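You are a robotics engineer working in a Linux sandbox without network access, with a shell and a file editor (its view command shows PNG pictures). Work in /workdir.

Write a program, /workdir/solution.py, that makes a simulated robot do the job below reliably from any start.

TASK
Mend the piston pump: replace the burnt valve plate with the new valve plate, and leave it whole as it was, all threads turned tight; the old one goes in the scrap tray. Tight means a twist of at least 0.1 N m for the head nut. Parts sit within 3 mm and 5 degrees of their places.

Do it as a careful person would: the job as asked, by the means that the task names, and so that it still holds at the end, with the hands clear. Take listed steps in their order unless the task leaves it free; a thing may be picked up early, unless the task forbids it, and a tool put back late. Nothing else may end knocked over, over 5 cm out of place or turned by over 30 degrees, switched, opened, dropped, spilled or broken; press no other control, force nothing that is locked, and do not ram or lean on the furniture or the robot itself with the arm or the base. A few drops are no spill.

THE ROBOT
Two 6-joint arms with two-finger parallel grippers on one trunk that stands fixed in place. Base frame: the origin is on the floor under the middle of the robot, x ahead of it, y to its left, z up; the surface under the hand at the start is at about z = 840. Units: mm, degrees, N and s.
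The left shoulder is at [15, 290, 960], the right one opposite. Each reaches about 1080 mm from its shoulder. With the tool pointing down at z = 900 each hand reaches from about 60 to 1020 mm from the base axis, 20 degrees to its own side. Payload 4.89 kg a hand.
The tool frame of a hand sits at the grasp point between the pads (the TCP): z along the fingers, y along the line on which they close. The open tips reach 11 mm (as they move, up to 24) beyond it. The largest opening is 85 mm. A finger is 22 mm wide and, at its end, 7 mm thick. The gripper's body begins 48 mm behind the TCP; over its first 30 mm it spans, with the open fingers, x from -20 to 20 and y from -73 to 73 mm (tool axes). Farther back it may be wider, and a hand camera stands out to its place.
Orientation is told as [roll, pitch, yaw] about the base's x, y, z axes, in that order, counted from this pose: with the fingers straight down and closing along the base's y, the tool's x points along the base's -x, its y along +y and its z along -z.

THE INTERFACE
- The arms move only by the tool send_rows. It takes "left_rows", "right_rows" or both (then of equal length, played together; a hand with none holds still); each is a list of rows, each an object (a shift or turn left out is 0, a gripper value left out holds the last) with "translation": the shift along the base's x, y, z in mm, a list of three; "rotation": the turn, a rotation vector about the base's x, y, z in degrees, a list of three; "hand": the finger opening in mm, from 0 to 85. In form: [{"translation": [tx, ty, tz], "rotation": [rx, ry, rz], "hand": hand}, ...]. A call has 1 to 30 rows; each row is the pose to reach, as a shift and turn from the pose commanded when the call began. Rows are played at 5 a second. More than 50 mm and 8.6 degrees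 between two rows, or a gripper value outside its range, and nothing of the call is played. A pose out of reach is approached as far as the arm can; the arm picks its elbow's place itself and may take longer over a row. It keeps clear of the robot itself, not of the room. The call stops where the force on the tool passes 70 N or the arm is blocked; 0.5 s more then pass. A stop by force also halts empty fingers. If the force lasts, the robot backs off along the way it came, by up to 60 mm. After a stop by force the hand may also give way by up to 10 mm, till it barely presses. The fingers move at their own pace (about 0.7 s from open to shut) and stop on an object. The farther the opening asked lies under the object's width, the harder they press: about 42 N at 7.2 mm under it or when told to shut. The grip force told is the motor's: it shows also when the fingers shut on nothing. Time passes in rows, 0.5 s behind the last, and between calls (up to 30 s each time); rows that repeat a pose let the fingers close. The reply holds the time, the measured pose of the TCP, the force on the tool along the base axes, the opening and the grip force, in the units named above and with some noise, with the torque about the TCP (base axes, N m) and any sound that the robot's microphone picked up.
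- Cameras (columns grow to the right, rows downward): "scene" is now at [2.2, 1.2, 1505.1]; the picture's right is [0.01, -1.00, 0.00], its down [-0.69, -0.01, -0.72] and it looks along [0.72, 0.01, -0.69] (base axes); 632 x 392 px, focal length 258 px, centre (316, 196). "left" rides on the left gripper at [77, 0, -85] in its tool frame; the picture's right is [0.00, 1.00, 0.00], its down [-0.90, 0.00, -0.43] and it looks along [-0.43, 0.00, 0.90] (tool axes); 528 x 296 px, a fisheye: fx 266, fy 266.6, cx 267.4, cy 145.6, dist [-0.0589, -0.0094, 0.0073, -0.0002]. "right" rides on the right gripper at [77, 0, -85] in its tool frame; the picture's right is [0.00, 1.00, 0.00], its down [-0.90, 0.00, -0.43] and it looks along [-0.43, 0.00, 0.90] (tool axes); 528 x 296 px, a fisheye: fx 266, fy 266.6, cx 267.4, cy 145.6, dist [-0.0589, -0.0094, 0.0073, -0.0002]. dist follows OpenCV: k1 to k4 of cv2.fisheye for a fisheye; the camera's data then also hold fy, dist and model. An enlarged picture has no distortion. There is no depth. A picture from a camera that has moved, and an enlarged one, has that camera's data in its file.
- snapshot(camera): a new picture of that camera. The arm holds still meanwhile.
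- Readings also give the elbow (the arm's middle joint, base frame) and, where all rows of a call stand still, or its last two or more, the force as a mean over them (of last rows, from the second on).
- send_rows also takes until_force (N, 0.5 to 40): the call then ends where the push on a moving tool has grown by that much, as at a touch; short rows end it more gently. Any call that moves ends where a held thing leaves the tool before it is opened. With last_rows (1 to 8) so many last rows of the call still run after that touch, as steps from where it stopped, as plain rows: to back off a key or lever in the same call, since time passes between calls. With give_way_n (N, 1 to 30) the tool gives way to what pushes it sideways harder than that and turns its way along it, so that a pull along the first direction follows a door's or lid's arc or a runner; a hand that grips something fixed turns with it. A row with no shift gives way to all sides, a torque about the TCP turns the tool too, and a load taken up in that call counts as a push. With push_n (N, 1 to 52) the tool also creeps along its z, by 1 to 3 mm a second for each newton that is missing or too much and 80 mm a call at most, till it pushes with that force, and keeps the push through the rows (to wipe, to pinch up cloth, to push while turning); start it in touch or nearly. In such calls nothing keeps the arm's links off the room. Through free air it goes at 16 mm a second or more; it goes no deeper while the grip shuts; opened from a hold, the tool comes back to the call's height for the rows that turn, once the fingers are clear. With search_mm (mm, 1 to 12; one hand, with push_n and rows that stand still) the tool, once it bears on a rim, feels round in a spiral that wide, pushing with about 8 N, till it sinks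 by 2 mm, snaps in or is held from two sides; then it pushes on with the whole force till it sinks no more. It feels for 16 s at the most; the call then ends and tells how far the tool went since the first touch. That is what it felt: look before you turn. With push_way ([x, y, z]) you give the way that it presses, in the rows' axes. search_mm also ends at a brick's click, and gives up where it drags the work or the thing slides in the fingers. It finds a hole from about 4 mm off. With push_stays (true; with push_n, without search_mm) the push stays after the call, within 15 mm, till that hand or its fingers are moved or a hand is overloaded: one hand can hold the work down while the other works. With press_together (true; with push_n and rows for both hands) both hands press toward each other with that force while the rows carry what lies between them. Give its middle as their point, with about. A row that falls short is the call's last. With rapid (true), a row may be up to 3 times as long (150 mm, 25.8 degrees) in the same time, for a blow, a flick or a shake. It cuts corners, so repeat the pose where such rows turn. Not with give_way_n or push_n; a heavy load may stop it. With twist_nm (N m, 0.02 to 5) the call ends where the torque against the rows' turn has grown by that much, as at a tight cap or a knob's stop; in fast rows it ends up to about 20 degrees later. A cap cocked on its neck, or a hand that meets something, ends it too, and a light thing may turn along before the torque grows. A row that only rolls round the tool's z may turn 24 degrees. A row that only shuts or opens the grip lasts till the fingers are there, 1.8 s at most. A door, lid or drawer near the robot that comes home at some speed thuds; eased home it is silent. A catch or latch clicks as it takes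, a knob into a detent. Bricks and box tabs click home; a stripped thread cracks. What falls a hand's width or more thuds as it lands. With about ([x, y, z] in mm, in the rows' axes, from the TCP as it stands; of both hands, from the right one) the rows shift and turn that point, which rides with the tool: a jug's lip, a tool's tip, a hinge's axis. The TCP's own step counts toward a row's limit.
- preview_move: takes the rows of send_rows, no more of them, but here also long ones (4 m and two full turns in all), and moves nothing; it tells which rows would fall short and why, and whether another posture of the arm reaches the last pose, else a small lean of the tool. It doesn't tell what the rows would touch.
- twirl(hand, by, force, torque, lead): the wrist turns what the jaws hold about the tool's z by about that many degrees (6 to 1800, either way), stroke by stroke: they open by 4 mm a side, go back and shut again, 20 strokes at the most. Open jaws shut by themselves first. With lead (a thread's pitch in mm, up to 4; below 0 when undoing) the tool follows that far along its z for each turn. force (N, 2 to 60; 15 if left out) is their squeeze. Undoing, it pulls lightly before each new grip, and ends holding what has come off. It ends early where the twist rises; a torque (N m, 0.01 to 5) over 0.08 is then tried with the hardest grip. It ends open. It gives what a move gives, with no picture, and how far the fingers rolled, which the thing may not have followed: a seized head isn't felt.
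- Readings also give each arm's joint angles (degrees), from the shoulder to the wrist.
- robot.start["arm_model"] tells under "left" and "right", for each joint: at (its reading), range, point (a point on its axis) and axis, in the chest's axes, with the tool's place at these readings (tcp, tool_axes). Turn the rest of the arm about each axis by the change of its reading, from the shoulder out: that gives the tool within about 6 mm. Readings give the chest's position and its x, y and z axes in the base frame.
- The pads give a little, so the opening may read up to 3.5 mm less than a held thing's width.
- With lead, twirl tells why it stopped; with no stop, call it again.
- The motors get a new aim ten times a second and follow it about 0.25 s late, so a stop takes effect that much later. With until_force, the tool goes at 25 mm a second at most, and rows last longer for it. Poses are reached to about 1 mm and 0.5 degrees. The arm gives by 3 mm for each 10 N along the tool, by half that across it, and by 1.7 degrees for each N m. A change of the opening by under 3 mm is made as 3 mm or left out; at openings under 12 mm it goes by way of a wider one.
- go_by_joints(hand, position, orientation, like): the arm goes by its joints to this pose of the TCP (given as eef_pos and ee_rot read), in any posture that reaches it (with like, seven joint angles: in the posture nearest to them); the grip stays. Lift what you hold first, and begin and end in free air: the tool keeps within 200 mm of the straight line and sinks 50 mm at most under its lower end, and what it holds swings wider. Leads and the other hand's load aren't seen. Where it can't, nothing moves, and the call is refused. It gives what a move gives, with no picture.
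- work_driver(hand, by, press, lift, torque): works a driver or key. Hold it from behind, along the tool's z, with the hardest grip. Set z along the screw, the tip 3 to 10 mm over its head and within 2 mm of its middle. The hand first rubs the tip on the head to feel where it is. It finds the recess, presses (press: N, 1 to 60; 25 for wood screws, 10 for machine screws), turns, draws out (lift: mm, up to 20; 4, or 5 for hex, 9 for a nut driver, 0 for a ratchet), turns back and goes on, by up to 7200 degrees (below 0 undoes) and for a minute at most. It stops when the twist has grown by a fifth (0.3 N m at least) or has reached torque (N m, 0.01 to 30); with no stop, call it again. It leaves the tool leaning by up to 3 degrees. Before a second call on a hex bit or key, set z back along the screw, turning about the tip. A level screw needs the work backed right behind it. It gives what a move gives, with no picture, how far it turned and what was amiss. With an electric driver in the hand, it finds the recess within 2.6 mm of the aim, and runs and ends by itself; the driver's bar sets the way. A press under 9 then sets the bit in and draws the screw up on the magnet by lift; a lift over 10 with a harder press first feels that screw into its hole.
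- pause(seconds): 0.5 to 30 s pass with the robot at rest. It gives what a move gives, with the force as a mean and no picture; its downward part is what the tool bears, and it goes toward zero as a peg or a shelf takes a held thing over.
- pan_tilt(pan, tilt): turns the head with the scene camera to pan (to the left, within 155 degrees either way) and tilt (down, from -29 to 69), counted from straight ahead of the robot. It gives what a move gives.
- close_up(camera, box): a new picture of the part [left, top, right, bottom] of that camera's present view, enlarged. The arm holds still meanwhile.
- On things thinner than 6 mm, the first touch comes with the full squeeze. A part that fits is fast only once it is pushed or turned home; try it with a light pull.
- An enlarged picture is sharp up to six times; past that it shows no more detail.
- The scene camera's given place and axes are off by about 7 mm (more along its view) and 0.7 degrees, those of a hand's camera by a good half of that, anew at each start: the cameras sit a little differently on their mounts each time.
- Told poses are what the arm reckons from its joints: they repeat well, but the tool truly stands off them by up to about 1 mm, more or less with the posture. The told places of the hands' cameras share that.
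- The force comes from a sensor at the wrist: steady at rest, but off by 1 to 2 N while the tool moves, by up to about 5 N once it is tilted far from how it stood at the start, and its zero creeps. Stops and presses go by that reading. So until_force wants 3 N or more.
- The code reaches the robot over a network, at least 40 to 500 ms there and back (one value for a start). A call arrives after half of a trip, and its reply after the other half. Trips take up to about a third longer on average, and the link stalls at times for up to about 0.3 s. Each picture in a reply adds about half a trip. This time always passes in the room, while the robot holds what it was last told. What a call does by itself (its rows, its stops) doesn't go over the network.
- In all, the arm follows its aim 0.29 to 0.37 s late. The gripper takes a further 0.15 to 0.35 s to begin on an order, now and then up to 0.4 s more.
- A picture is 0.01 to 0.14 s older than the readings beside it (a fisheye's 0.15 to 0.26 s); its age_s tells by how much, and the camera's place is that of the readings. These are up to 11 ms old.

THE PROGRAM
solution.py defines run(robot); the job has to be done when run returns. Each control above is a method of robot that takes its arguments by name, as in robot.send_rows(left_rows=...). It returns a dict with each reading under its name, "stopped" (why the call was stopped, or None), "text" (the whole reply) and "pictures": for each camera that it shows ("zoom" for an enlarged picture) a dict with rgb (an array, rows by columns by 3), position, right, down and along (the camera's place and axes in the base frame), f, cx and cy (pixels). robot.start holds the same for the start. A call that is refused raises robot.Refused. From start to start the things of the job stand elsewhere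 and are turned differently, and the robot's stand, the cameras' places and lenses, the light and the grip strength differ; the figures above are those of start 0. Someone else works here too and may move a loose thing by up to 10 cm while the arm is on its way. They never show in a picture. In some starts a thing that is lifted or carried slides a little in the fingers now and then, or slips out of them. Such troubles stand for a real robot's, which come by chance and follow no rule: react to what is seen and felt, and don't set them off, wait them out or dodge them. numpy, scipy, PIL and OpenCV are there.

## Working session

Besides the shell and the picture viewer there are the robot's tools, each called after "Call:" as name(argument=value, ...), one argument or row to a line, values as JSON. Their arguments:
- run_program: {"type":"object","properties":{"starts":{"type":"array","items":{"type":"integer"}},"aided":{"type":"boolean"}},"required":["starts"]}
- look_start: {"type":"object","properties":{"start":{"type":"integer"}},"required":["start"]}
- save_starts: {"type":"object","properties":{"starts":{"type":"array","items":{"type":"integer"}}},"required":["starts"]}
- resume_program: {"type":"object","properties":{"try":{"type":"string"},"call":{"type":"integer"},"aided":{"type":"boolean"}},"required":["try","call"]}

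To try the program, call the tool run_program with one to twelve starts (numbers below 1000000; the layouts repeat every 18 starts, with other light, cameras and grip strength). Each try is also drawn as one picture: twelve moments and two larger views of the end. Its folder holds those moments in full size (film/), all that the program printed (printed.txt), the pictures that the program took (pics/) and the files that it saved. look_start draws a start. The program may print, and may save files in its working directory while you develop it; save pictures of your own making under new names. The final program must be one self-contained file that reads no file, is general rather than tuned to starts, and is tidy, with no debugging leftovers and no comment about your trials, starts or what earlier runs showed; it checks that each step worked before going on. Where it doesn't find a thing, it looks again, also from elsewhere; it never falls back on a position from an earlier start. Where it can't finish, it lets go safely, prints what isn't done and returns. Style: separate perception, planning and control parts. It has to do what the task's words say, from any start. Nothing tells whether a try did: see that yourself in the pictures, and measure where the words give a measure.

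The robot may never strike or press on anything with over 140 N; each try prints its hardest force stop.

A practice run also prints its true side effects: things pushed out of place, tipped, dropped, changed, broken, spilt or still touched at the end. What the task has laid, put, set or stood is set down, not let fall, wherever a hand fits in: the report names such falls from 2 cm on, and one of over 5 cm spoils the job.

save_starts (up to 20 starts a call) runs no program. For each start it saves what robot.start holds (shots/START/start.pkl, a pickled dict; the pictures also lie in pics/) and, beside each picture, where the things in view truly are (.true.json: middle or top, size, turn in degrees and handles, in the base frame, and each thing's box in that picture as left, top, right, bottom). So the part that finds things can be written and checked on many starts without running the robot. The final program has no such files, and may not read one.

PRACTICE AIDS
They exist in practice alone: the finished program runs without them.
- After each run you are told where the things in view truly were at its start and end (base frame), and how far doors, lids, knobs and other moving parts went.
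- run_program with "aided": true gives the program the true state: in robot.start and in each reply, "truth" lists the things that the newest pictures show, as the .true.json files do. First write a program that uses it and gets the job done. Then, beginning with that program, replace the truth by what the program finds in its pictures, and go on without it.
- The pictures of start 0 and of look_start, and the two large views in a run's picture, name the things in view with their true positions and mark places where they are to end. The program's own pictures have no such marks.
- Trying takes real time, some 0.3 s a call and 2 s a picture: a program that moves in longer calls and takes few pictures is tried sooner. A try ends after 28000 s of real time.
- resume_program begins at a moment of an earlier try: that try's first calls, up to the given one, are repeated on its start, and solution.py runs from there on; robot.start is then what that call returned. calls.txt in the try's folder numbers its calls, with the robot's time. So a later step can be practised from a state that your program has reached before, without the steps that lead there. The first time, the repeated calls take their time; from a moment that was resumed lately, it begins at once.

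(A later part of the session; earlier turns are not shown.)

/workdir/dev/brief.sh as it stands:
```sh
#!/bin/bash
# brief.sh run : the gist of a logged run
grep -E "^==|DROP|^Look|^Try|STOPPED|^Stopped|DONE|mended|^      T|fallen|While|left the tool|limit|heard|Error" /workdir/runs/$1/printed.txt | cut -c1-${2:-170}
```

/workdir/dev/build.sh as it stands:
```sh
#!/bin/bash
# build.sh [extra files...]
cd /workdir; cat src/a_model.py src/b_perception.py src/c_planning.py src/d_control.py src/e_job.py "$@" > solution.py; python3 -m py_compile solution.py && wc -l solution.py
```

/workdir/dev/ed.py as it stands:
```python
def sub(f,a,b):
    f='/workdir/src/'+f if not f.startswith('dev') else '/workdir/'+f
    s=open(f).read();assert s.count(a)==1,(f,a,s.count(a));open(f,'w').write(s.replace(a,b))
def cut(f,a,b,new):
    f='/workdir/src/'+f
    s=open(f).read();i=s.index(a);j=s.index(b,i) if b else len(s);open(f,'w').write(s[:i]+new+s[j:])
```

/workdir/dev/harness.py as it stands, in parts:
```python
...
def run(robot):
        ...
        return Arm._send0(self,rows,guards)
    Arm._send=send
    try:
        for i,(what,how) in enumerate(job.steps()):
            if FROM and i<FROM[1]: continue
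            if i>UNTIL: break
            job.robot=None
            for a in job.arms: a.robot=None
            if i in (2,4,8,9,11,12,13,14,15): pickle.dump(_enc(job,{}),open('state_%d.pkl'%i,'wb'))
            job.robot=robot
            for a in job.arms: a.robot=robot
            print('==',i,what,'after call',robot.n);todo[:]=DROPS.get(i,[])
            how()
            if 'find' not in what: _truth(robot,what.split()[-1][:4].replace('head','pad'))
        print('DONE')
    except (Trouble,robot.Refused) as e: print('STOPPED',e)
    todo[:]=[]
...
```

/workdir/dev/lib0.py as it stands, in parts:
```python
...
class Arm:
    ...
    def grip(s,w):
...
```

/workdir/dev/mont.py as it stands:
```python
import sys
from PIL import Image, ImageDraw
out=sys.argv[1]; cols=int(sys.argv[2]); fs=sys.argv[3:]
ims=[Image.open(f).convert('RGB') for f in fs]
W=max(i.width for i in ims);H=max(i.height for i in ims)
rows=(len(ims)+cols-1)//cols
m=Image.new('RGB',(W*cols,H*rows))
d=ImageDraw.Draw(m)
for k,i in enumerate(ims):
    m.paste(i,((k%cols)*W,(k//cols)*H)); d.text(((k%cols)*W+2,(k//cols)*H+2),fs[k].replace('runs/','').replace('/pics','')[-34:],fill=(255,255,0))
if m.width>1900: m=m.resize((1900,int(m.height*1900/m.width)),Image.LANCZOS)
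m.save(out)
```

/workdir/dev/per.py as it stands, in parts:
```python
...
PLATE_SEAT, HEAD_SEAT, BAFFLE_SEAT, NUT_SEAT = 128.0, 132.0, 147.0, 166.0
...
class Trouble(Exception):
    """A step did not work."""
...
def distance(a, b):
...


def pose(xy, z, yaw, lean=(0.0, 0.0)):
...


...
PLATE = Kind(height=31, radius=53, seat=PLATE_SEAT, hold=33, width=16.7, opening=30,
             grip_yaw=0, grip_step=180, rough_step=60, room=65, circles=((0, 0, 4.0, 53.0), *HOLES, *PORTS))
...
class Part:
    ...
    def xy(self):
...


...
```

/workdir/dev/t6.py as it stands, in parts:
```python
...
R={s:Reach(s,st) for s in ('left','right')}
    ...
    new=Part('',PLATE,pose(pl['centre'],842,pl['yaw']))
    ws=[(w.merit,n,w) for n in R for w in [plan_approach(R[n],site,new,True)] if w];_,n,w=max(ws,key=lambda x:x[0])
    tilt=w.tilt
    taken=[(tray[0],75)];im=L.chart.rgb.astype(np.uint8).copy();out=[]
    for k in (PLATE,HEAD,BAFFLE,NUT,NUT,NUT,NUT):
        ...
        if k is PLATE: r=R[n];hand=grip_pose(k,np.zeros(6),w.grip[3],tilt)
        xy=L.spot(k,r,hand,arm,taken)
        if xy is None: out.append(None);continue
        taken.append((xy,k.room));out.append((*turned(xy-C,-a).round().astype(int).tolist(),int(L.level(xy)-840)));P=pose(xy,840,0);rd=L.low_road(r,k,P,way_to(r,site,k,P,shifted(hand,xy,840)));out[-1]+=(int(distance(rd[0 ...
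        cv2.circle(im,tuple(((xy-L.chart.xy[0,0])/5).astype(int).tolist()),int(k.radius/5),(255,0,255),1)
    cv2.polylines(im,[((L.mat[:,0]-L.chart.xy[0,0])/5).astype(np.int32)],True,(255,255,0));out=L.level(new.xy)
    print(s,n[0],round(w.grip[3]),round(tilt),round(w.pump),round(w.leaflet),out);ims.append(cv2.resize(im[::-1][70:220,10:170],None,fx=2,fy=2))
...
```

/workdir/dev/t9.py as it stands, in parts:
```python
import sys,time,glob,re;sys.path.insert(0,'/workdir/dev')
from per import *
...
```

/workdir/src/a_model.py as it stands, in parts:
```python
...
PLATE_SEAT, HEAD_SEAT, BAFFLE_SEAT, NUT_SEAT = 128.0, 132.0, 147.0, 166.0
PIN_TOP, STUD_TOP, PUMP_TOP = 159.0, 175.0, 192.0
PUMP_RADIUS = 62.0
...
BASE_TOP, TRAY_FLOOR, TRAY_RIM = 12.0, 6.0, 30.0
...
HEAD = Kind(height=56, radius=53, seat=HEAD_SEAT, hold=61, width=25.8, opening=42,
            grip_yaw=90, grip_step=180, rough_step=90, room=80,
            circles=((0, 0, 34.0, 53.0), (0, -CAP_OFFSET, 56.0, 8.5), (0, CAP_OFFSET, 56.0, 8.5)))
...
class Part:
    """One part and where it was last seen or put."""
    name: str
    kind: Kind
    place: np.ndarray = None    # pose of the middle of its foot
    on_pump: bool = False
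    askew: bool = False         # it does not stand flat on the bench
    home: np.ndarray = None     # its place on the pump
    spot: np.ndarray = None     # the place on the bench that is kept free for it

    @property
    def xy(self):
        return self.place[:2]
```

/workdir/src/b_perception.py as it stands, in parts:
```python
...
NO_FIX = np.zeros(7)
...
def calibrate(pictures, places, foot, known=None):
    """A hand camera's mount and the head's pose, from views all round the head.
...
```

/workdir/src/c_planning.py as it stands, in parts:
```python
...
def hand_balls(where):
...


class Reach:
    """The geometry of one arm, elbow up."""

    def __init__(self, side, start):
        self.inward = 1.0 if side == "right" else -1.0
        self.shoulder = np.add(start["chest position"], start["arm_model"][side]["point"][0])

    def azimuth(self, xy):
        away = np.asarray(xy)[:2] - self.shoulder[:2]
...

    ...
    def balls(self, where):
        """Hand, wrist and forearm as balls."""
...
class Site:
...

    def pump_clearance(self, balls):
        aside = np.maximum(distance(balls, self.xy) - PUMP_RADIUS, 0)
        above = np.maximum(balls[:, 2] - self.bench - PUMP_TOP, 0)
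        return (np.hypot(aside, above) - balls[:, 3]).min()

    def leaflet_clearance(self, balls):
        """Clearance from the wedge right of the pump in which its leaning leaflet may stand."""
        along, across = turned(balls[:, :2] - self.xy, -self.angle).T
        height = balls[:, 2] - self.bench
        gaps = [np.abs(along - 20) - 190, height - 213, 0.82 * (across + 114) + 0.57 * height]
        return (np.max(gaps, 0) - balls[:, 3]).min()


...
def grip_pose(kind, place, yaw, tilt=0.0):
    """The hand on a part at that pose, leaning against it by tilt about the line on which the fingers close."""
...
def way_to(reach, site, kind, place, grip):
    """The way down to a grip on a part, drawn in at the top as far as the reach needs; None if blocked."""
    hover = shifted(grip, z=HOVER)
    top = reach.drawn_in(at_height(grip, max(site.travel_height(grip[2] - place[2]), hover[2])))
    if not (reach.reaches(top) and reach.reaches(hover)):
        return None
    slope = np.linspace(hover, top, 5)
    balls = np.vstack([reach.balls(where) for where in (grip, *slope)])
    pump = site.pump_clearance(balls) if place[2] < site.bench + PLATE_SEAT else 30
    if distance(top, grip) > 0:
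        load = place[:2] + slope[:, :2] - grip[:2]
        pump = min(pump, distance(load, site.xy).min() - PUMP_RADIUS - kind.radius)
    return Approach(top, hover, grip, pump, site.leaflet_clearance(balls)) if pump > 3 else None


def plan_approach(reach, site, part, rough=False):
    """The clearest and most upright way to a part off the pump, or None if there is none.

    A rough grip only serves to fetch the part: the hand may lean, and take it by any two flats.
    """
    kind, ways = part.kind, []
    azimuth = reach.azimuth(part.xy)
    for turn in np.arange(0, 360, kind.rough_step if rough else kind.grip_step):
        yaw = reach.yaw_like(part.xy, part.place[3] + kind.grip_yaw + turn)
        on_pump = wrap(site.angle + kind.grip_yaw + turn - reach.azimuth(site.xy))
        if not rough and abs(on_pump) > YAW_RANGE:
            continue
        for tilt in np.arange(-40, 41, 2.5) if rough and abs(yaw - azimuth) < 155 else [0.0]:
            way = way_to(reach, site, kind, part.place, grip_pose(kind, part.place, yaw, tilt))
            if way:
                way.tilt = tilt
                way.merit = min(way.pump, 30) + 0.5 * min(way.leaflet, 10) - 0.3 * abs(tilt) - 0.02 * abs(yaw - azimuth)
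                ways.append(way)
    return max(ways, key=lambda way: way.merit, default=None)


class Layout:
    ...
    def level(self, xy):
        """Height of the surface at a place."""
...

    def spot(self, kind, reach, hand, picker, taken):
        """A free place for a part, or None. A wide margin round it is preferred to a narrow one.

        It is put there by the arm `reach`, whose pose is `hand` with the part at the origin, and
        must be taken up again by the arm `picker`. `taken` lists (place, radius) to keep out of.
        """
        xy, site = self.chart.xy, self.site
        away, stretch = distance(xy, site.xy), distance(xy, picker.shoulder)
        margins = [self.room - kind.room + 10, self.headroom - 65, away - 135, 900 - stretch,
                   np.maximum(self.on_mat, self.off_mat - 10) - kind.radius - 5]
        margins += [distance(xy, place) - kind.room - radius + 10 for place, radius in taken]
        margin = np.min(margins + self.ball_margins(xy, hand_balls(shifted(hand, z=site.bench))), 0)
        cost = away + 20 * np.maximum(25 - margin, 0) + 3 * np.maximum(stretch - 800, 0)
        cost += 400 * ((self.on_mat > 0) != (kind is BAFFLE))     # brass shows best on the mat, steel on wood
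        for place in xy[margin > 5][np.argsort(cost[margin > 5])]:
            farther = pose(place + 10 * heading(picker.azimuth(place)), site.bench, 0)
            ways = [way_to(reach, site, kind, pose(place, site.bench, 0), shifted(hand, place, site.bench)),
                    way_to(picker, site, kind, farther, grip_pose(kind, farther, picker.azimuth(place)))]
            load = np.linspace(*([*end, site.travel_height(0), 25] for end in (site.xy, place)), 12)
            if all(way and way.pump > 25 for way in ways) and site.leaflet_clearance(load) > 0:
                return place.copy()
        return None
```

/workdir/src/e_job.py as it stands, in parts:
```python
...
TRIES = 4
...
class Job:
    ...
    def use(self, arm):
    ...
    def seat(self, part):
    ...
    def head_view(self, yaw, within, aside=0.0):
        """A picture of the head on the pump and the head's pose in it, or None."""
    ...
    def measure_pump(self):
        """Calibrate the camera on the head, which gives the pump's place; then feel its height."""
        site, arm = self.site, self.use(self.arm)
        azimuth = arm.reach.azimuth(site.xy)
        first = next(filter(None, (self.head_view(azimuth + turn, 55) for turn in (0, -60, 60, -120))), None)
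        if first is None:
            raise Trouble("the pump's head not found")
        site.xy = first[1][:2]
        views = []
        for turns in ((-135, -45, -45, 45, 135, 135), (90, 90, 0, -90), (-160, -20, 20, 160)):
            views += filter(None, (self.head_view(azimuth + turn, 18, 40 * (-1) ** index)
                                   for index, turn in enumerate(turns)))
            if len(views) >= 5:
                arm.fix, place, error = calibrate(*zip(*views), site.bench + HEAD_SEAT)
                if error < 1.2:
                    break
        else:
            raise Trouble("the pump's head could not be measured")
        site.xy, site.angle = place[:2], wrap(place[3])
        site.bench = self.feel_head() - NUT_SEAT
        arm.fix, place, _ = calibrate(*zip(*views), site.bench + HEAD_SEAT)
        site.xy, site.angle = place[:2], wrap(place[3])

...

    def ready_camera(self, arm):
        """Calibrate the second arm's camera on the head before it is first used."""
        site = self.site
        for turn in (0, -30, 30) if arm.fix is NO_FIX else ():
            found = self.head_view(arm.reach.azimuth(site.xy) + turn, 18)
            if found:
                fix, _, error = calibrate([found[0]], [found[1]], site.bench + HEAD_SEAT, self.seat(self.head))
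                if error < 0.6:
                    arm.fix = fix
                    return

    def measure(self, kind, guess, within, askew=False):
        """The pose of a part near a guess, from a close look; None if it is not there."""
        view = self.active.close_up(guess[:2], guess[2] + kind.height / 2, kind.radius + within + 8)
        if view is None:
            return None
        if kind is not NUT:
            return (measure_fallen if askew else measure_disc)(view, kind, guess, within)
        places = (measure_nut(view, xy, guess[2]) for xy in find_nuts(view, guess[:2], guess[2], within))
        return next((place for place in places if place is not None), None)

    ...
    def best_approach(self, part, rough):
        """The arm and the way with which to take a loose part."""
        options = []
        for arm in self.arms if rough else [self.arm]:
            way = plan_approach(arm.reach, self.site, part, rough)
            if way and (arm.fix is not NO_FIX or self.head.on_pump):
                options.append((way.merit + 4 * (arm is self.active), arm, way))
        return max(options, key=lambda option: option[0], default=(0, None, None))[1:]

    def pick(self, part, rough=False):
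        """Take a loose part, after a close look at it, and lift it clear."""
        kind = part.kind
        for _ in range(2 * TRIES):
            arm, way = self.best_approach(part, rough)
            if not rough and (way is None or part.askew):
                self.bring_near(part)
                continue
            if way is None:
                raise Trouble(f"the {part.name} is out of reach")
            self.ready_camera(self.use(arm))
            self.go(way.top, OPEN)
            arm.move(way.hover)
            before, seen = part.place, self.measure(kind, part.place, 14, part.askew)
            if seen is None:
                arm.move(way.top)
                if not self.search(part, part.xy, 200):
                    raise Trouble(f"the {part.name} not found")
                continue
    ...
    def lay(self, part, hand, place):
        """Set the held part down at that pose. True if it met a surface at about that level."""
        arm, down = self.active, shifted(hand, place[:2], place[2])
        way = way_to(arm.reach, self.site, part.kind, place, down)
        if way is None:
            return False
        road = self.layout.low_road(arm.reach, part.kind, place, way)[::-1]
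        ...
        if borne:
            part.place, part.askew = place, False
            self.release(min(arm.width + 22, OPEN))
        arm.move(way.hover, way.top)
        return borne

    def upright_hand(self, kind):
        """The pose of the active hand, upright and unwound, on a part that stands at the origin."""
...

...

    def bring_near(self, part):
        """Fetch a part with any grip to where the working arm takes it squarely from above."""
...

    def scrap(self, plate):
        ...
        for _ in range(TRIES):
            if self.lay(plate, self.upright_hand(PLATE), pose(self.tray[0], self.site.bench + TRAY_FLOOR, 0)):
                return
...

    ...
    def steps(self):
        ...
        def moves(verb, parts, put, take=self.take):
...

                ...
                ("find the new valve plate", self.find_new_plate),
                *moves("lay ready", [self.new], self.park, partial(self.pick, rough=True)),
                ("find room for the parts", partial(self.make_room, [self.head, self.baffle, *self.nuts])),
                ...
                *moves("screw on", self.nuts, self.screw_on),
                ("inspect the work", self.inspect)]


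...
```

Call:
run_program(
  starts=[3],
  aided=true,
)

```text
start 3: the program ran to its end; ended at 264 s after 102 calls; force stops 0; side effects: none; picture: runs/026_start3/film.png
truly, at the start (base frame, mm): valve plate middle [941.0, -49.0, 857.0], turned 92.0 degrees; pad head middle [725.0, -100.0, 1000.0], turned 180.0 degrees; head nut middle [697.0, -134.0, 1015.0], turned 180.0 degrees; head nut middle [753.0, -134.0, 1015.0], turned 180.0 degrees; head nut middle [759.0, -72.0, 1015.0], turned 180.0 degrees; head nut middle [691.0, -72.0, 1015.0], turned 180.0 degrees; burnt valve plate middle [725.0, -100.0, 983.0], turned 180.0 degrees; scrap top [542.0, -25.0, 846.0], turned 180.0 degrees; vice jaw middle [260.0, -90.0, 910.0], slid to 0.0 (shut 0.0, open 80.0); scrap tray middle [542.0, -25.0, 856.0], turned 180.0 degrees; vice screw bar middle [185.0, -90.0, 886.0], turned to 0.0 degrees (shut 0.0, open 200.0)
truly, at the end (base frame, mm): valve plate middle [595.0, -295.0, 855.0], turned -165.0 degrees; pad head middle [725.0, -100.0, 1000.0], turned 180.0 degrees; head nut middle [697.0, -134.0, 1015.0], turned 180.0 degrees; head nut middle [753.0, -134.0, 1015.0], turned 180.0 degrees; head nut middle [579.0, -283.0, 853.0], turned -100.0 degrees; head nut middle [691.0, -72.0, 1015.0], turned 180.0 degrees; burnt valve plate middle [725.0, -100.0, 983.0], turned 180.0 degrees; scrap top [542.0, -25.0, 846.0], turned 180.0 degrees
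truly, parts that move: vice jaw slides from 0 (shut) to 80 (open) mm: 0 at the start, 0 to 0 on the way, 0 at the end; vice screw bar turns from 0 (shut) to 200 (open) degrees: 0 at the start, 0 to 0 on the way, 0 at the end; spare ring pliers grip turns from 0 (shut) to 9 (open) degrees: -0 at the start, -0 to -0 on the way, -0 at the end
F [-0.8, 0.3, -0.3] Tz -0.03 w 85.1 0   real 303
89 snapshot snapshot<search<find_again {'camera': 'right'} real 304
    find_nuts [[531.4, -340.8], 840.5, 300] -> [[626.9, -131.8], [714.99, -125.46], [818.22, -362.27], [674.39, -85.22]] 0.1s
90 close_up close_up<measure<search {'camera': 'right', 'box': [119, 152, 199, 232]} real 305
    find_nuts [[626.9, -131.8], 842.5, 14] -> [[625.69, -137.55]] 0.0s
    measure_nut [[625.69, -137.55], 842.5] -> None 0.1s
91 close_up close_up<measure<search {'camera': 'right', 'box': [72, 138, 152, 218]} real 306
    find_nuts [[714.99, -125.46], 852.5, 14] -> [] 0.0s
92 close_up close_up<measure<search {'camera': 'right', 'box': [51, 0, 131, 80]} real 307
    find_nuts [[818.22, -362.27], 840.5, 14] -> [] 0.0s
93 close_up close_up<measure<search {'camera': 'right', 'box': [90, 165, 170, 245]} real 309
    find_nuts [[674.39, -85.22], 852.5, 14] -> [[678.14, -72.05], [668.96, -97.82]] 0.0s
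    measure_nut [[678.14, -72.05], 852.5] -> None 0.0s
    measure_nut [[668.96, -97.82], 852.5] -> None 0.1s
94 250.7 r move<travel<go 14 [537.4, -332.6, 1097.3] [0.1, 0.1, -126.6] F [-0.3, -0.8, -0.2] Tz -0.03 w 85.1 0   real 312
95 snapshot snapshot<search<find_again {'camera': 'right'} real 313
    find_nuts [[531.4, -340.8], 840.5, 300] -> [[698.75, -373.43], [308.46, -357.13]] 0.1s
96 close_up close_up<measure<search {'camera': 'right', 'box': [339, 6, 419, 86]} real 315
    find_nuts [[698.75, -373.43], 840.5, 14] -> [[700.94, -377.0]] 0.0s
    measure_nut [[700.94, -377.0], 840.5] -> None 0.1s
97 close_up close_up<measure<search {'camera': 'right', 'box': [119, 148, 199, 228]} real 316
    find_nuts [[308.46, -357.13], 840.5, 14] -> [[309.96, -357.99]] 0.0s
    measure_nut [[309.96, -357.99], 840.5] -> None 0.1s
98 256.8 r move<travel<go 16 [540.7, -344.2, 1096.8] [0.1, 0.0, 158.2] F [0.2, 0.6, 0.5] Tz -0.02 w 85.1 0   real 319
99 snapshot snapshot<search<find_again {'camera': 'right'} real 320
    find_nuts [[531.4, -340.8], 840.5, 300] -> [[607.07, -286.97], [718.76, -130.87]] 0.1s
100 close_up close_up<measure<search {'camera': 'right', 'box': [162, 19, 242, 99]} real 321
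    find_nuts [[607.07, -286.97], 840.5, 14] -> [] 0.0s
101 close_up close_up<measure<search {'camera': 'right', 'box': [43, 5, 123, 85]} real 323
    find_nuts [[718.76, -130.87], 852.5, 14] -> [] 0.0s
STOPPED the head nut not found
102 263.9 r move<travel<rest 21 [359.3, -479.4, 1290.1] [0.2, -0.3, -37.2] F [0.2, 0.2, -0.3] Tz -0.01 w 85.1 0   real 327
```

```bash
cd /workdir && dev/brief.sh 026_start3; P=runs/026_start3/pics; python3 dev/mont.py pics/a.png 3 $(ls $P/*right.png | tail -6)
```

```text
== 0 find the pump after call 0
== 1 find the new valve plate after call 21
    measure_fallen [[938.86, -48.66, 842.5, 0.0, 0.0, 0.0], 14] -> [940.16, -47.9, 840.62, 271.66, 0.04, 0.53] 0.6s
== 2 lay ready the new valve plate after call 24
DROP at [ 620. -240. 1045.  -28.  -11.  -20.]
36 79.6 l move<lay<park 3 [619.1, -240.2, 977.4] [0.1, -22.6, -28.0] F [-0.5, 0.5, 0.3] Tz 0.01 w 41.6 0  {'heard': 'thud'} real 97
Looking for the new valve plate: dev drop.
    measure_fallen [[624.1, -241.2, 842.5, 0.0, 0.0, 0.0], 14] -> [624.79, -240.88, 840.7, 272.83, 1.54, 0.58] 0.6s
      T ['valve plate', [595.0, -295.0, 855.0], -165.0, 0, [840.0, 871.0]]
      T ['burnt valve plate', [725.0, -100.0, 983.0], 180.0, 0, [968.0, 999.0]]
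== 3 find room for the parts after call 54
== 4 take off the head nut after call 54
DROP at [ 578. -283.  942.   15.    0.    0.]
Looking for the head nut: dev drop.
STOPPED the head nut not found
```

View /workdir/pics/a.png

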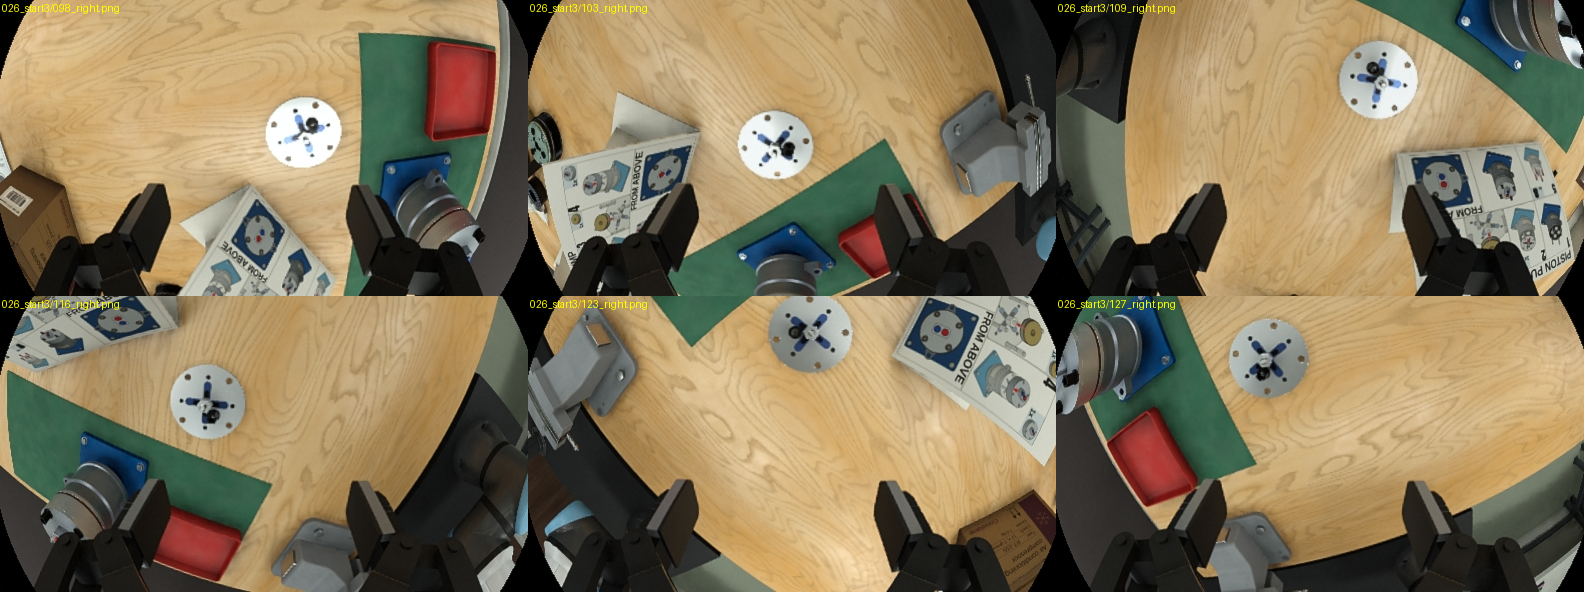

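```bash
cd /workdir && cat > /tmp/e7.py <<'EOF'
import sys; sys.path.insert(0,'/workdir/dev')
from ed import *
J='e_job.py'
cut(J,'    def ready_camera','    def measure(self','''    def ready_helper(self):
        """Calibrate the other arm's camera on the head. Where that fails, the arm is not used."""
        arm, site = self.use(next(arm for arm in self.arms if arm is not self.arm)), self.site
        for turn in (0, -30, 30):
            found = self.head_view(arm.reach.azimuth(site.xy) + turn, 18)
            if found:
                fix, _, error = calibrate([found[0]], [found[1]], site.bench + HEAD_SEAT, self.seat(self.head))
                if error < 0.6:
                    arm.fix = fix
                    return

''')
sub(J,'if way and (arm.fix is not NO_FIX or self.head.on_pump):','if way and arm.fix is not NO_FIX:')
sub(J,'options.append((way.merit + 4 * (arm is self.active), arm, way))','options.append((way.merit + 4 * (arm is self.arm), arm, way))')
sub(J,'self.ready_camera(self.use(arm))','self.use(arm)')
cut(J,'    def upright_hand','    def bring_near','''    def holding_pose(self, arm, kind, yaw=0.0, tilt=0.0):
        """The hand on a part that stands at the origin. An upright hand is unwound, a leaning one keeps its yaw."""
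        return grip_pose(kind, np.zeros(6), yaw if tilt else arm.reach.azimuth(self.site.xy), tilt)

    def reserve(self, part, arm, hand, avoid=()):
        """Choose a free place on the bench for a part, if possible off the ways of the larger ones."""
        others = [other for other in self.parts if other is not part]
        booked = [other for other in others if other.spot is not None]
        taken = [(self.tray[0], TRAY_SIDE / 2), *((xy, 40) for xy in avoid),
                 *((other.spot, other.kind.room) for other in booked),
                 *((other.xy, other.kind.room) for other in others if not other.on_pump)]
        lanes = [other.spot for other in booked if other.kind.radius > part.kind.radius]
        part.spot = self.layout.spot(part.kind, arm.reach, hand, self.arm.reach, taken, lanes)
        if part.spot is None:
            raise Trouble(f"no room for the {part.name}")

    def make_room(self):
        """Keep places free before anything is undone. What is put back first lies nearest."""
        arm, way = self.best_approach(self.new, rough=True)
        self.reserve(self.new, arm, self.holding_pose(arm, PLATE, way.grip[3], way.tilt))
        for part in [self.head, self.baffle, *self.nuts[::-1]]:
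            self.reserve(part, self.arm, self.holding_pose(self.arm, part.kind))

    def park(self, part):
        """Lay the held part on a free piece of the bench."""
        arm, blocked = self.active, []
        hand = self.holding_pose(arm, part.kind, arm.aim[3], self.tilt)
        angle = part.place[3] + hand[3] - arm.aim[3]
        for _ in range(TRIES):
            self.reserve(part, arm, hand, blocked)
            if self.lay(part, hand, pose(part.spot, self.layout.level(part.spot), angle)):
                return
            blocked.append(part.spot)
        raise Trouble(f"the {part.name} could not be laid down")

''')
sub(J,'self.lay(plate, self.upright_hand(PLATE), pose(','self.lay(plate, self.holding_pose(self.arm, PLATE), pose(')
sub(J,'''        """The arm and the way with which to take a loose part."""''','''        """The arm and the way with which to take a loose part. Only a square grip may be lacking."""''')
sub(J,'''        return max(options, key=lambda option: option[0], default''','''        if rough and not options:
            raise Trouble(f"the {part.name} is out of reach")
        return max(options, key=lambda option: option[0], default''')
sub(J,'''            if way is None:
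                raise Trouble(f"the {part.name} is out of reach")
            self.use''','''            self.use''')
cut(J,'''                *moves("lay ready"''','''                ("inspect''','''                ("set up the second arm", self.ready_helper),
                ("find room for the parts", self.make_room),
                *moves("take off", [*self.nuts, self.head, self.baffle], self.park),
                ("find the scrap tray", self.look_at_tray),
                *moves("scrap", [self.burnt], self.scrap),
                *moves("fetch", [self.new], self.park, partial(self.pick, rough=True)),
                *moves("fit", [self.new, self.baffle, self.head], self.fit),
                *moves("screw on", self.nuts[::-1], self.screw_on),
''')
sub('c_planning.py','def spot(self, kind, reach, hand, picker, taken):','def spot(self, kind, reach, hand, picker, taken, lanes):')
sub('c_planning.py','''to keep out of.
''','''to keep out of,
        `lanes` the places between which and the pump it had better not lie.
''')
sub('c_planning.py','''        for place in xy[margin > 5]''','''        for end in lanes:
            cost += 250 * (np.min([distance(xy, on) for on in np.linspace(site.xy, end, 12)], 0) < 70)
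        for place in xy[margin > 5]''')
sub('dev/t6.py','xy=L.spot(k,r,hand,arm,taken)','xy=L.spot(k,r,hand,arm,taken,[x for x,rr in taken[2:] if rr>k.room and k.radius<50])')
sub('dev/t6.py','taken=[(tray[0],75)]','taken=[(tray[0],75),(new.xy,65)]')
sub('dev/t6.py',';out=L.level(new.xy)','')
EOF
python3 /tmp/e7.py; time python3 dev/t6.py | cut -c1-200
```

```text
0 r 76 20 32 9 [(-195, -195, 0, 20), (-355, -185, 0, 240), (-155, -55, 2, 19), (-240, -290, 0, 139), (-305, -295, 0, 219), (-270, -350, 0, 180), (-370, -305, 0, 340)]
1 l -42 5 31 136 [(-185, -195, 0, 39), (-345, -160, 0, 59), (-150, -55, 2, 19), (-270, -255, 0, 220), (-330, -280, 0, 280), (-395, -270, 0, 320), (-375, -330, 0, 340)]
2 r 58 15 24 -1 [(-195, -200, 0, 100), (-355, -170, 0, 220), (-155, -55, 2, 19), (-275, -270, 0, 220), (-335, -290, 0, 279), (-400, -285, 0, 340), (-110, -150, 0, 19)]
3 l -28 25 34 123 [(-130, -195, 0, 60), (-290, -190, 0, 179), (-205, -50, 2, 80), (-240, -300, 0, 260), (-305, -310, 0, 300), (-365, -285, 0, 339), (-405, -220, 0, 320)]
4 l -44 18 42 138 [(-145, -200, 0, 80), (-305, -180, 0, 180), (-215, -45, 2, 80), (-225, -270, 0, 220), (-285, -300, 0, 280), (-350, -290, 0, 319), (-425, -180, 0, 340)]
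5 l -82 30 31 148 [(-190, -195, 0, 40), (-350, -180, 0, 220), (-150, -50, 2, 20), (-250, -280, 0, 139), (-310, -300, 0, 219), (-270, -350, 0, 199), (-375, -300, 0, 300)]
6 l -71 22 50 161 [(-225, -200, 0, 39), (-385, -185, 0, 260), (-175, -60, 2, 39), (-240, -305, 0, 80), (-300, -275, 0, 160), (-295, -340, 0, 160), (-355, -310, 0, 220)]
7 l -30 15 39 131 [(-160, -195, 0, 40), (-320, -175, 0, 200), (-150, -55, 2, 20), (-240, -265, 0, 179), (-295, -300, 0, 240), (-360, -290, 0, 340), (-315, -360, 0, 300)]
8 l -63 2 32 200 [(-250, -195, 0, 139), (-410, -180, 0, 39), (-185, -50, 2, 59), (-240, -300, 0, 40), (-305, -285, 0, 120), (-285, -345, 0, 120), (-370, -295, 0, 200)]
9 l -21 22 39 133 [(-165, -195, 0, 79), (-325, -170, 0, 200), (-150, -50, 2, 20), (-245, -265, 0, 220), (-305, -290, 0, 280), (-270, -345, 0, 260), (-370, -280, 0, 340)]
10 l -50 15 33 106 [(-150, -190, 0, 80), (-310, -170, 0, 180), (-150, -50, 2, 20), (-230, -260, 0, 179), (-295, -290, 0, 260), (-360, -280, 0, 300), (-430, -160, 0, 320)]
11 l -44 40 32 98 [(-245, -260, 0, 59), (-375, -165, 0, 79), (-150, -55, 2, 19), (-345, -290, 0, 220), (-395, -330, 0, 280), (-245, -155, 0, 140), (-310, -345, 0, 179)]
12 l -62 40 119 166 [(-240, -295, 0, 60), (-355, -180, 0, 220), (-150, -55, 2, 20), (-345, -300, 0, 320), (-325, -360, 0, 200), (-215, -150, 0, 139), (-380, -395, 0, 280)]
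13 l 14 10 169 138 [(-209, -202, 0, 119), (191, 92, 2, 20), (-173, -67, 2, 20), (-293, -159, 0, 0), (-290, 134, 0, 140), (-311, -219, 0, 220), (-131, -145, 0, 39)]
14 l -41 8 33 131 [(-205, -200, 0, 39), (-365, -165, 0, 60), (-160, -55, 2, 39), (-290, -260, 0, 160), (-350, -285, 0, 240), (-240, -300, 0, 120), (-415, -275, 0, 339)]
15 r 76 15 29 26 [(-190, -195, 0, 19), (-350, -180, 0, 220), (-155, -55, 2, 19), (-250, -280, 0, 159), (-310, -300, 0, 240), (-270, -350, 0, 199), (-370, -320, 0, 300)]
16 l -57 20 67 163 [(-125, -200, 0, 59), (-285, -195, 0, 179), (-205, -55, 2, 79), (-240, -305, 0, 260), (-305, -315, 0, 300), (-405, -185, 0, 320), (-365, -285, 0, 339)]
17 l -38 18 61 140 [(-240, -220, 0, 19), (-395, -175, 0, 19), (-165, -55, 2, 40), (-325, -280, 0, 160), (-275, -320, 0, 100), (-345, -340, 0, 200), (-380, -285, 0, 180)]
real	1m16.477s
user	1m15.763s
sys	0m0.253s
```

View /workdir/pics/a.png

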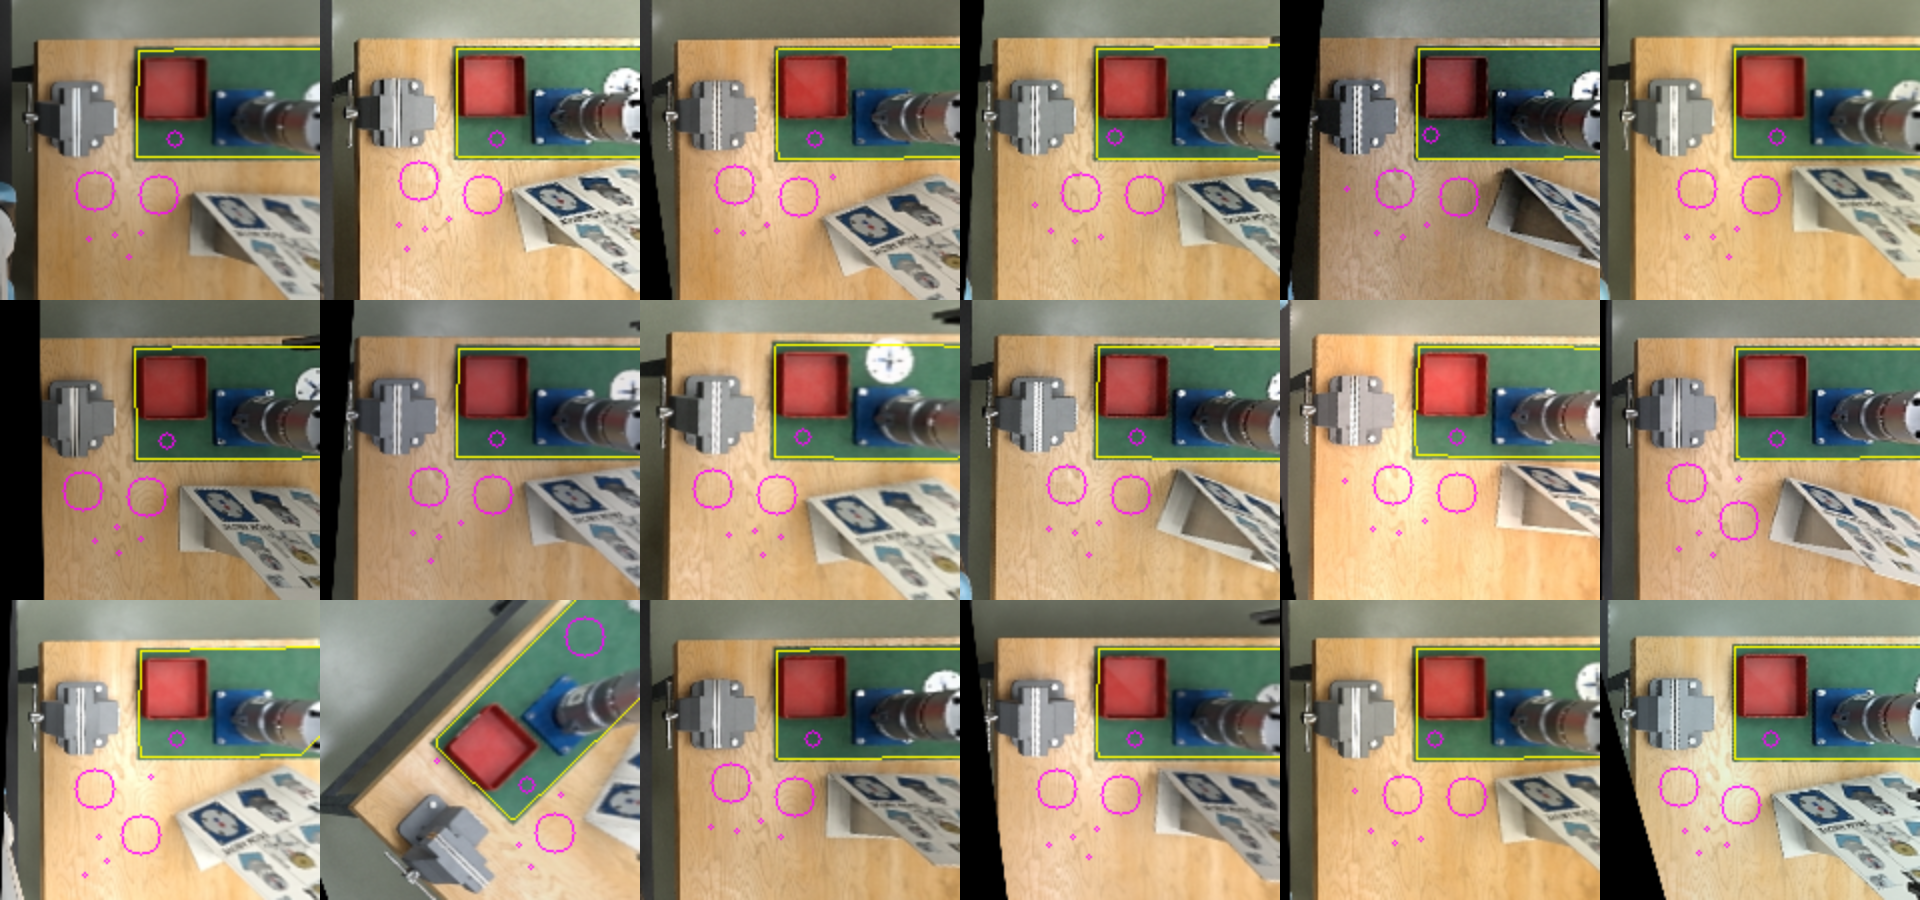

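```bash
cd /workdir && cat > /tmp/e8.py <<'EOF'
import sys; sys.path.insert(0,'/workdir/dev')
from ed import *
J='e_job.py';C='c_planning.py'
sub(C,'''class Reach:''','''def cylinder_clearance(balls, xy, radius, top):
    aside, above = np.maximum(distance(balls, xy) - radius, 0), np.maximum(balls[:, 2] - top, 0)
    return (np.hypot(aside, above) - balls[:, 3]).min()


def footprint(kind, hand):
    """Circles (x, y, radius) to keep free round a part at the origin: its own, and those under a leaning hand."""
    low = [(x, y, radius) for x, y, z, radius in hand_balls(hand)[2:] if z - radius < HEAD.height]
    return np.array([(0, 0, kind.room), *low], float)


class Reach:''')
cut(C,'    def pump_clearance','    def leaflet_clearance','')
sub(C,'''    pump = site.pump_clearance(balls) if place[2] < site.bench + PLATE_SEAT else 30
''','''    atop = place[2] > site.bench + PLATE_SEAT
    pump = 30 if atop else cylinder_clearance(balls, site.xy, PUMP_RADIUS, site.bench + PUMP_TOP)
''')
sub(C,'def plan_approach(reach, site, part, rough=False):','def plan_approach(reach, site, part, things, rough):')
sub(C,'''    A rough grip only serves''','''    `things` are the loose things about, as (xy, radius, top).
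    A rough grip only serves''')
sub(C,'''                way.merit = min(way.pump, 30) + 0.5 * min(way.leaflet, 10) - 0.3 * abs(tilt) - 0.02 * abs(yaw - azimuth)
''','''                crowding = min(5, *(cylinder_clearance(hand_balls(way.grip), *thing) for thing in things))
                way.merit = (min(way.pump, 30) + 0.5 * min(way.leaflet, 10) + crowding
                             - 0.3 * abs(tilt) - 0.02 * abs(yaw - azimuth))
''')
sub(C,'''        margins += [distance(xy, place) - kind.room - radius + 10 for place, radius in taken]
''','''        margins += [distance(xy + own[:2], other) - own[2] - other[2] + 10
                    for own, other in product(footprint(kind, hand), taken)]
''')
sub(C,'`taken` lists (place, radius) to keep out of','`taken` lists circles to keep out of')
sub('a_model.py','''    spot: np.ndarray = None     # the place on the bench that is kept free for it
''','''    booked: np.ndarray = None   # circles on the bench that are kept free for it, its own first
''')
sub(J,'''        options = []
        for arm in self.arms if rough else [self.arm]:
            way = plan_approach(arm.reach, self.site, part, rough)''','''        things = [(other.xy, other.kind.radius, other.place[2] + other.kind.height)
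                  for other in self.parts if other is not part and not other.on_pump]
        things.append((self.tray[0], 0.6 * TRAY_SIDE, self.site.bench + TRAY_RIM))
        options = []
        for arm in self.arms if rough else [self.arm]:
            way = plan_approach(arm.reach, self.site, part, things, rough)''')
cut(J,'        others = [other for other in self.parts if other is not part]\n        booked','    def make_room','''        taken, lanes = [(*self.tray[0], TRAY_SIDE / 2), *((*xy, 40) for xy in avoid)], []
        for other in (other for other in self.parts if other is not part):
            if not other.on_pump:
                taken.append((*other.xy, other.kind.room))
            if other.booked is not None:
                taken += list(other.booked)
                lanes += [other.booked[0, :2]] if other.kind.radius > part.kind.radius else []
        spot = self.layout.spot(part.kind, arm.reach, hand, self.arm.reach, taken, lanes)
        if spot is None:
            raise Trouble(f"no room for the {part.name}")
        part.booked = footprint(part.kind, hand) + [*spot, 0]
        return spot

''')
sub(J,'''            self.reserve(part, arm, hand, blocked)
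            if self.lay(part, hand, pose(part.spot, self.layout.level(part.spot), angle)):
                return
            blocked.append(part.spot)
''','''            spot = self.reserve(part, arm, hand, blocked)
            if self.lay(part, hand, pose(spot, self.layout.level(spot), angle)):
                return
            blocked.append(spot)
''')
sub(J,'''            part.place, part.askew = place, False
''','''            part.place, part.askew = place, False
            part.booked = np.array([[*part.xy, part.kind.room]])
''')
sub('dev/t6.py','[x for x,rr in taken[2:] if rr>k.room and k.radius<50]','[x for x,rr in lanes if rr>k.radius]')
sub('dev/t6.py','taken=[(tray[0],75),(new.xy,65)]','lanes=[];taken=[(*tray[0],75),(*new.xy,65)]')
sub('dev/t6.py','taken.append((xy,k.room))','taken+=list(footprint(k,hand)+[*xy,0]);lanes.append((xy,k.radius))')
sub('dev/t6.py','plan_approach(R[n],site,new,True)','plan_approach(R[n],site,new,[(tray[0],90,870)],True)')
sub('dev/t6.py',"ws=[(w.merit,n,w)","ws=[(w.merit+4*(R[n] is arm),n,w)")
EOF
python3 /tmp/e8.py; grep -n "spot\b" src/e_job.py | head -20; python3 dev/t6.py | cut -c1-200
```

```text
176:        return [spot for spot in spots if np.linalg.norm(others - kind.rim(spot), axis=1).min() > apart][:6]
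339:        spot = self.layout.spot(part.kind, arm.reach, hand, self.arm.reach, taken, lanes)
340:        if spot is None:
342:        part.booked = footprint(part.kind, hand) + [*spot, 0]
343:        return spot
358:            spot = self.reserve(part, arm, hand, blocked)
359:            if self.lay(part, hand, pose(spot, self.layout.level(spot), angle)):
361:            blocked.append(spot)
0 r 76 20 32 9 [(-195, -195, 0, 20), (-355, -185, 0, 240), (-155, -55, 2, 19), (-240, -290, 0, 139), (-305, -295, 0, 219), (-270, -350, 0, 180), (-370, -305, 0, 340)]
1 l -42 5 31 136 [(-185, -195, 0, 39), (-345, -160, 0, 59), (-150, -55, 2, 19), (-270, -255, 0, 220), (-330, -280, 0, 280), (-395, -270, 0, 320), (-375, -330, 0, 340)]
2 r 58 15 24 -1 [(-195, -200, 0, 100), (-355, -170, 0, 220), (-155, -55, 2, 19), (-275, -270, 0, 220), (-335, -290, 0, 279), (-400, -285, 0, 340), (-110, -150, 0, 19)]
3 l -28 25 34 123 [(-130, -195, 0, 60), (-275, -265, 0, 219), (-160, -55, 2, 39), (-305, -150, 0, 199), (-365, -175, 0, 280), (-390, -235, 0, 320), (-310, -380, 0, 360)]
4 l -44 18 42 138 [(-145, -200, 0, 80), (-305, -180, 0, 180), (-215, -45, 2, 80), (-225, -270, 0, 220), (-285, -300, 0, 280), (-350, -290, 0, 319), (-425, -180, 0, 340)]
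5 r 158 -10 22 53 [(-205, -195, 0, 19), (-365, -180, 0, 240), (-160, -55, 2, 39), (-240, -295, 0, 139), (-305, -285, 0, 220), (-280, -345, 0, 200), (-365, -305, 0, 280)]
6 l -71 22 50 161 [(-225, -200, 0, 39), (-385, -185, 0, 260), (-175, -60, 2, 39), (-240, -305, 0, 80), (-300, -275, 0, 160), (-295, -340, 0, 160), (-355, -310, 0, 220)]
7 l -30 15 39 131 [(-160, -195, 0, 40), (-320, -175, 0, 200), (-150, -55, 2, 20), (-240, -265, 0, 179), (-295, -300, 0, 240), (-360, -290, 0, 340), (-315, -360, 0, 300)]
8 l -63 2 32 200 [(-250, -195, 0, 139), (-410, -180, 0, 39), (-185, -50, 2, 59), (-240, -300, 0, 40), (-305, -285, 0, 120), (-285, -345, 0, 120), (-370, -295, 0, 200)]
9 l -21 22 39 133 [(-165, -195, 0, 79), (-290, -295, 0, 239), (-150, -50, 2, 20), (-340, -170, 0, 240), (-385, -215, 0, 300), (-410, -275, 0, 360), (-320, -410, 0, 340)]
10 l -50 15 33 106 [(-150, -190, 0, 80), (-310, -170, 0, 180), (-150, -50, 2, 20), (-230, -260, 0, 179), (-295, -290, 0, 260), (-360, -280, 0, 300), (-430, -160, 0, 320)]
11 l -44 40 32 98 [(-245, -260, 0, 59), (-405, -340, 0, 279), (-170, -55, 2, 39), (-280, -135, 0, 0), (-390, -220, 0, 300), (-405, -160, 0, 99), (-290, -350, 0, 140)]
12 l -62 40 119 166 [(-240, -295, 0, 60), (-385, -365, 0, 360), (-160, -55, 2, 39), (-375, -175, 0, 280), (-250, -140, 0, 160), (-370, -240, 0, 320), (-360, -485, 0, 280)]
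13 l 14 10 169 138 [(-209, -202, 0, 119), (191, 92, 2, 20), (-173, -67, 2, 20), (-293, -159, 0, 0), (-290, 134, 0, 140), (-311, -219, 0, 220), (-131, -145, 0, 39)]
14 l -41 8 33 131 [(-205, -200, 0, 39), (-365, -165, 0, 60), (-160, -55, 2, 39), (-290, -260, 0, 160), (-350, -285, 0, 240), (-240, -300, 0, 120), (-415, -275, 0, 339)]
15 r 76 15 29 26 [(-190, -195, 0, 19), (-350, -180, 0, 220), (-155, -55, 2, 19), (-250, -280, 0, 159), (-310, -300, 0, 240), (-270, -350, 0, 199), (-370, -320, 0, 300)]
16 l -57 20 67 163 [(-125, -200, 0, 59), (-285, -195, 0, 179), (-205, -55, 2, 79), (-240, -305, 0, 260), (-305, -315, 0, 300), (-405, -185, 0, 320), (-365, -285, 0, 339)]
17 l -38 18 61 140 [(-240, -220, 0, 19), (-395, -175, 0, 19), (-165, -55, 2, 40), (-325, -280, 0, 160), (-275, -320, 0, 100), (-345, -340, 0, 200), (-380, -285, 0, 180)]
```

```bash
cd /workdir && sed -i 's/if i in (2,4,8,9,11,12,13,14,15)/if i in (4,8,9,11,12,13,14,15,16,17)/' dev/harness.py && cat > dev/cfg.py <<'EOF'
UNTIL=15
DROPS={4:[lambda d,h,p:d>200 and h<80],
 8:[lambda d,h,p:h>195],
 9:[lambda d,h,p:d>70],
 11:[lambda d,h,p:d>110],
 13:[lambda d,h,p:d<15],
 15:[lambda d,h,p:d<130 and h>195]}
EOF
dev/build.sh dev/log.py dev/harness.py dev/cfg.py
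```

```text
1533 solution.py
```

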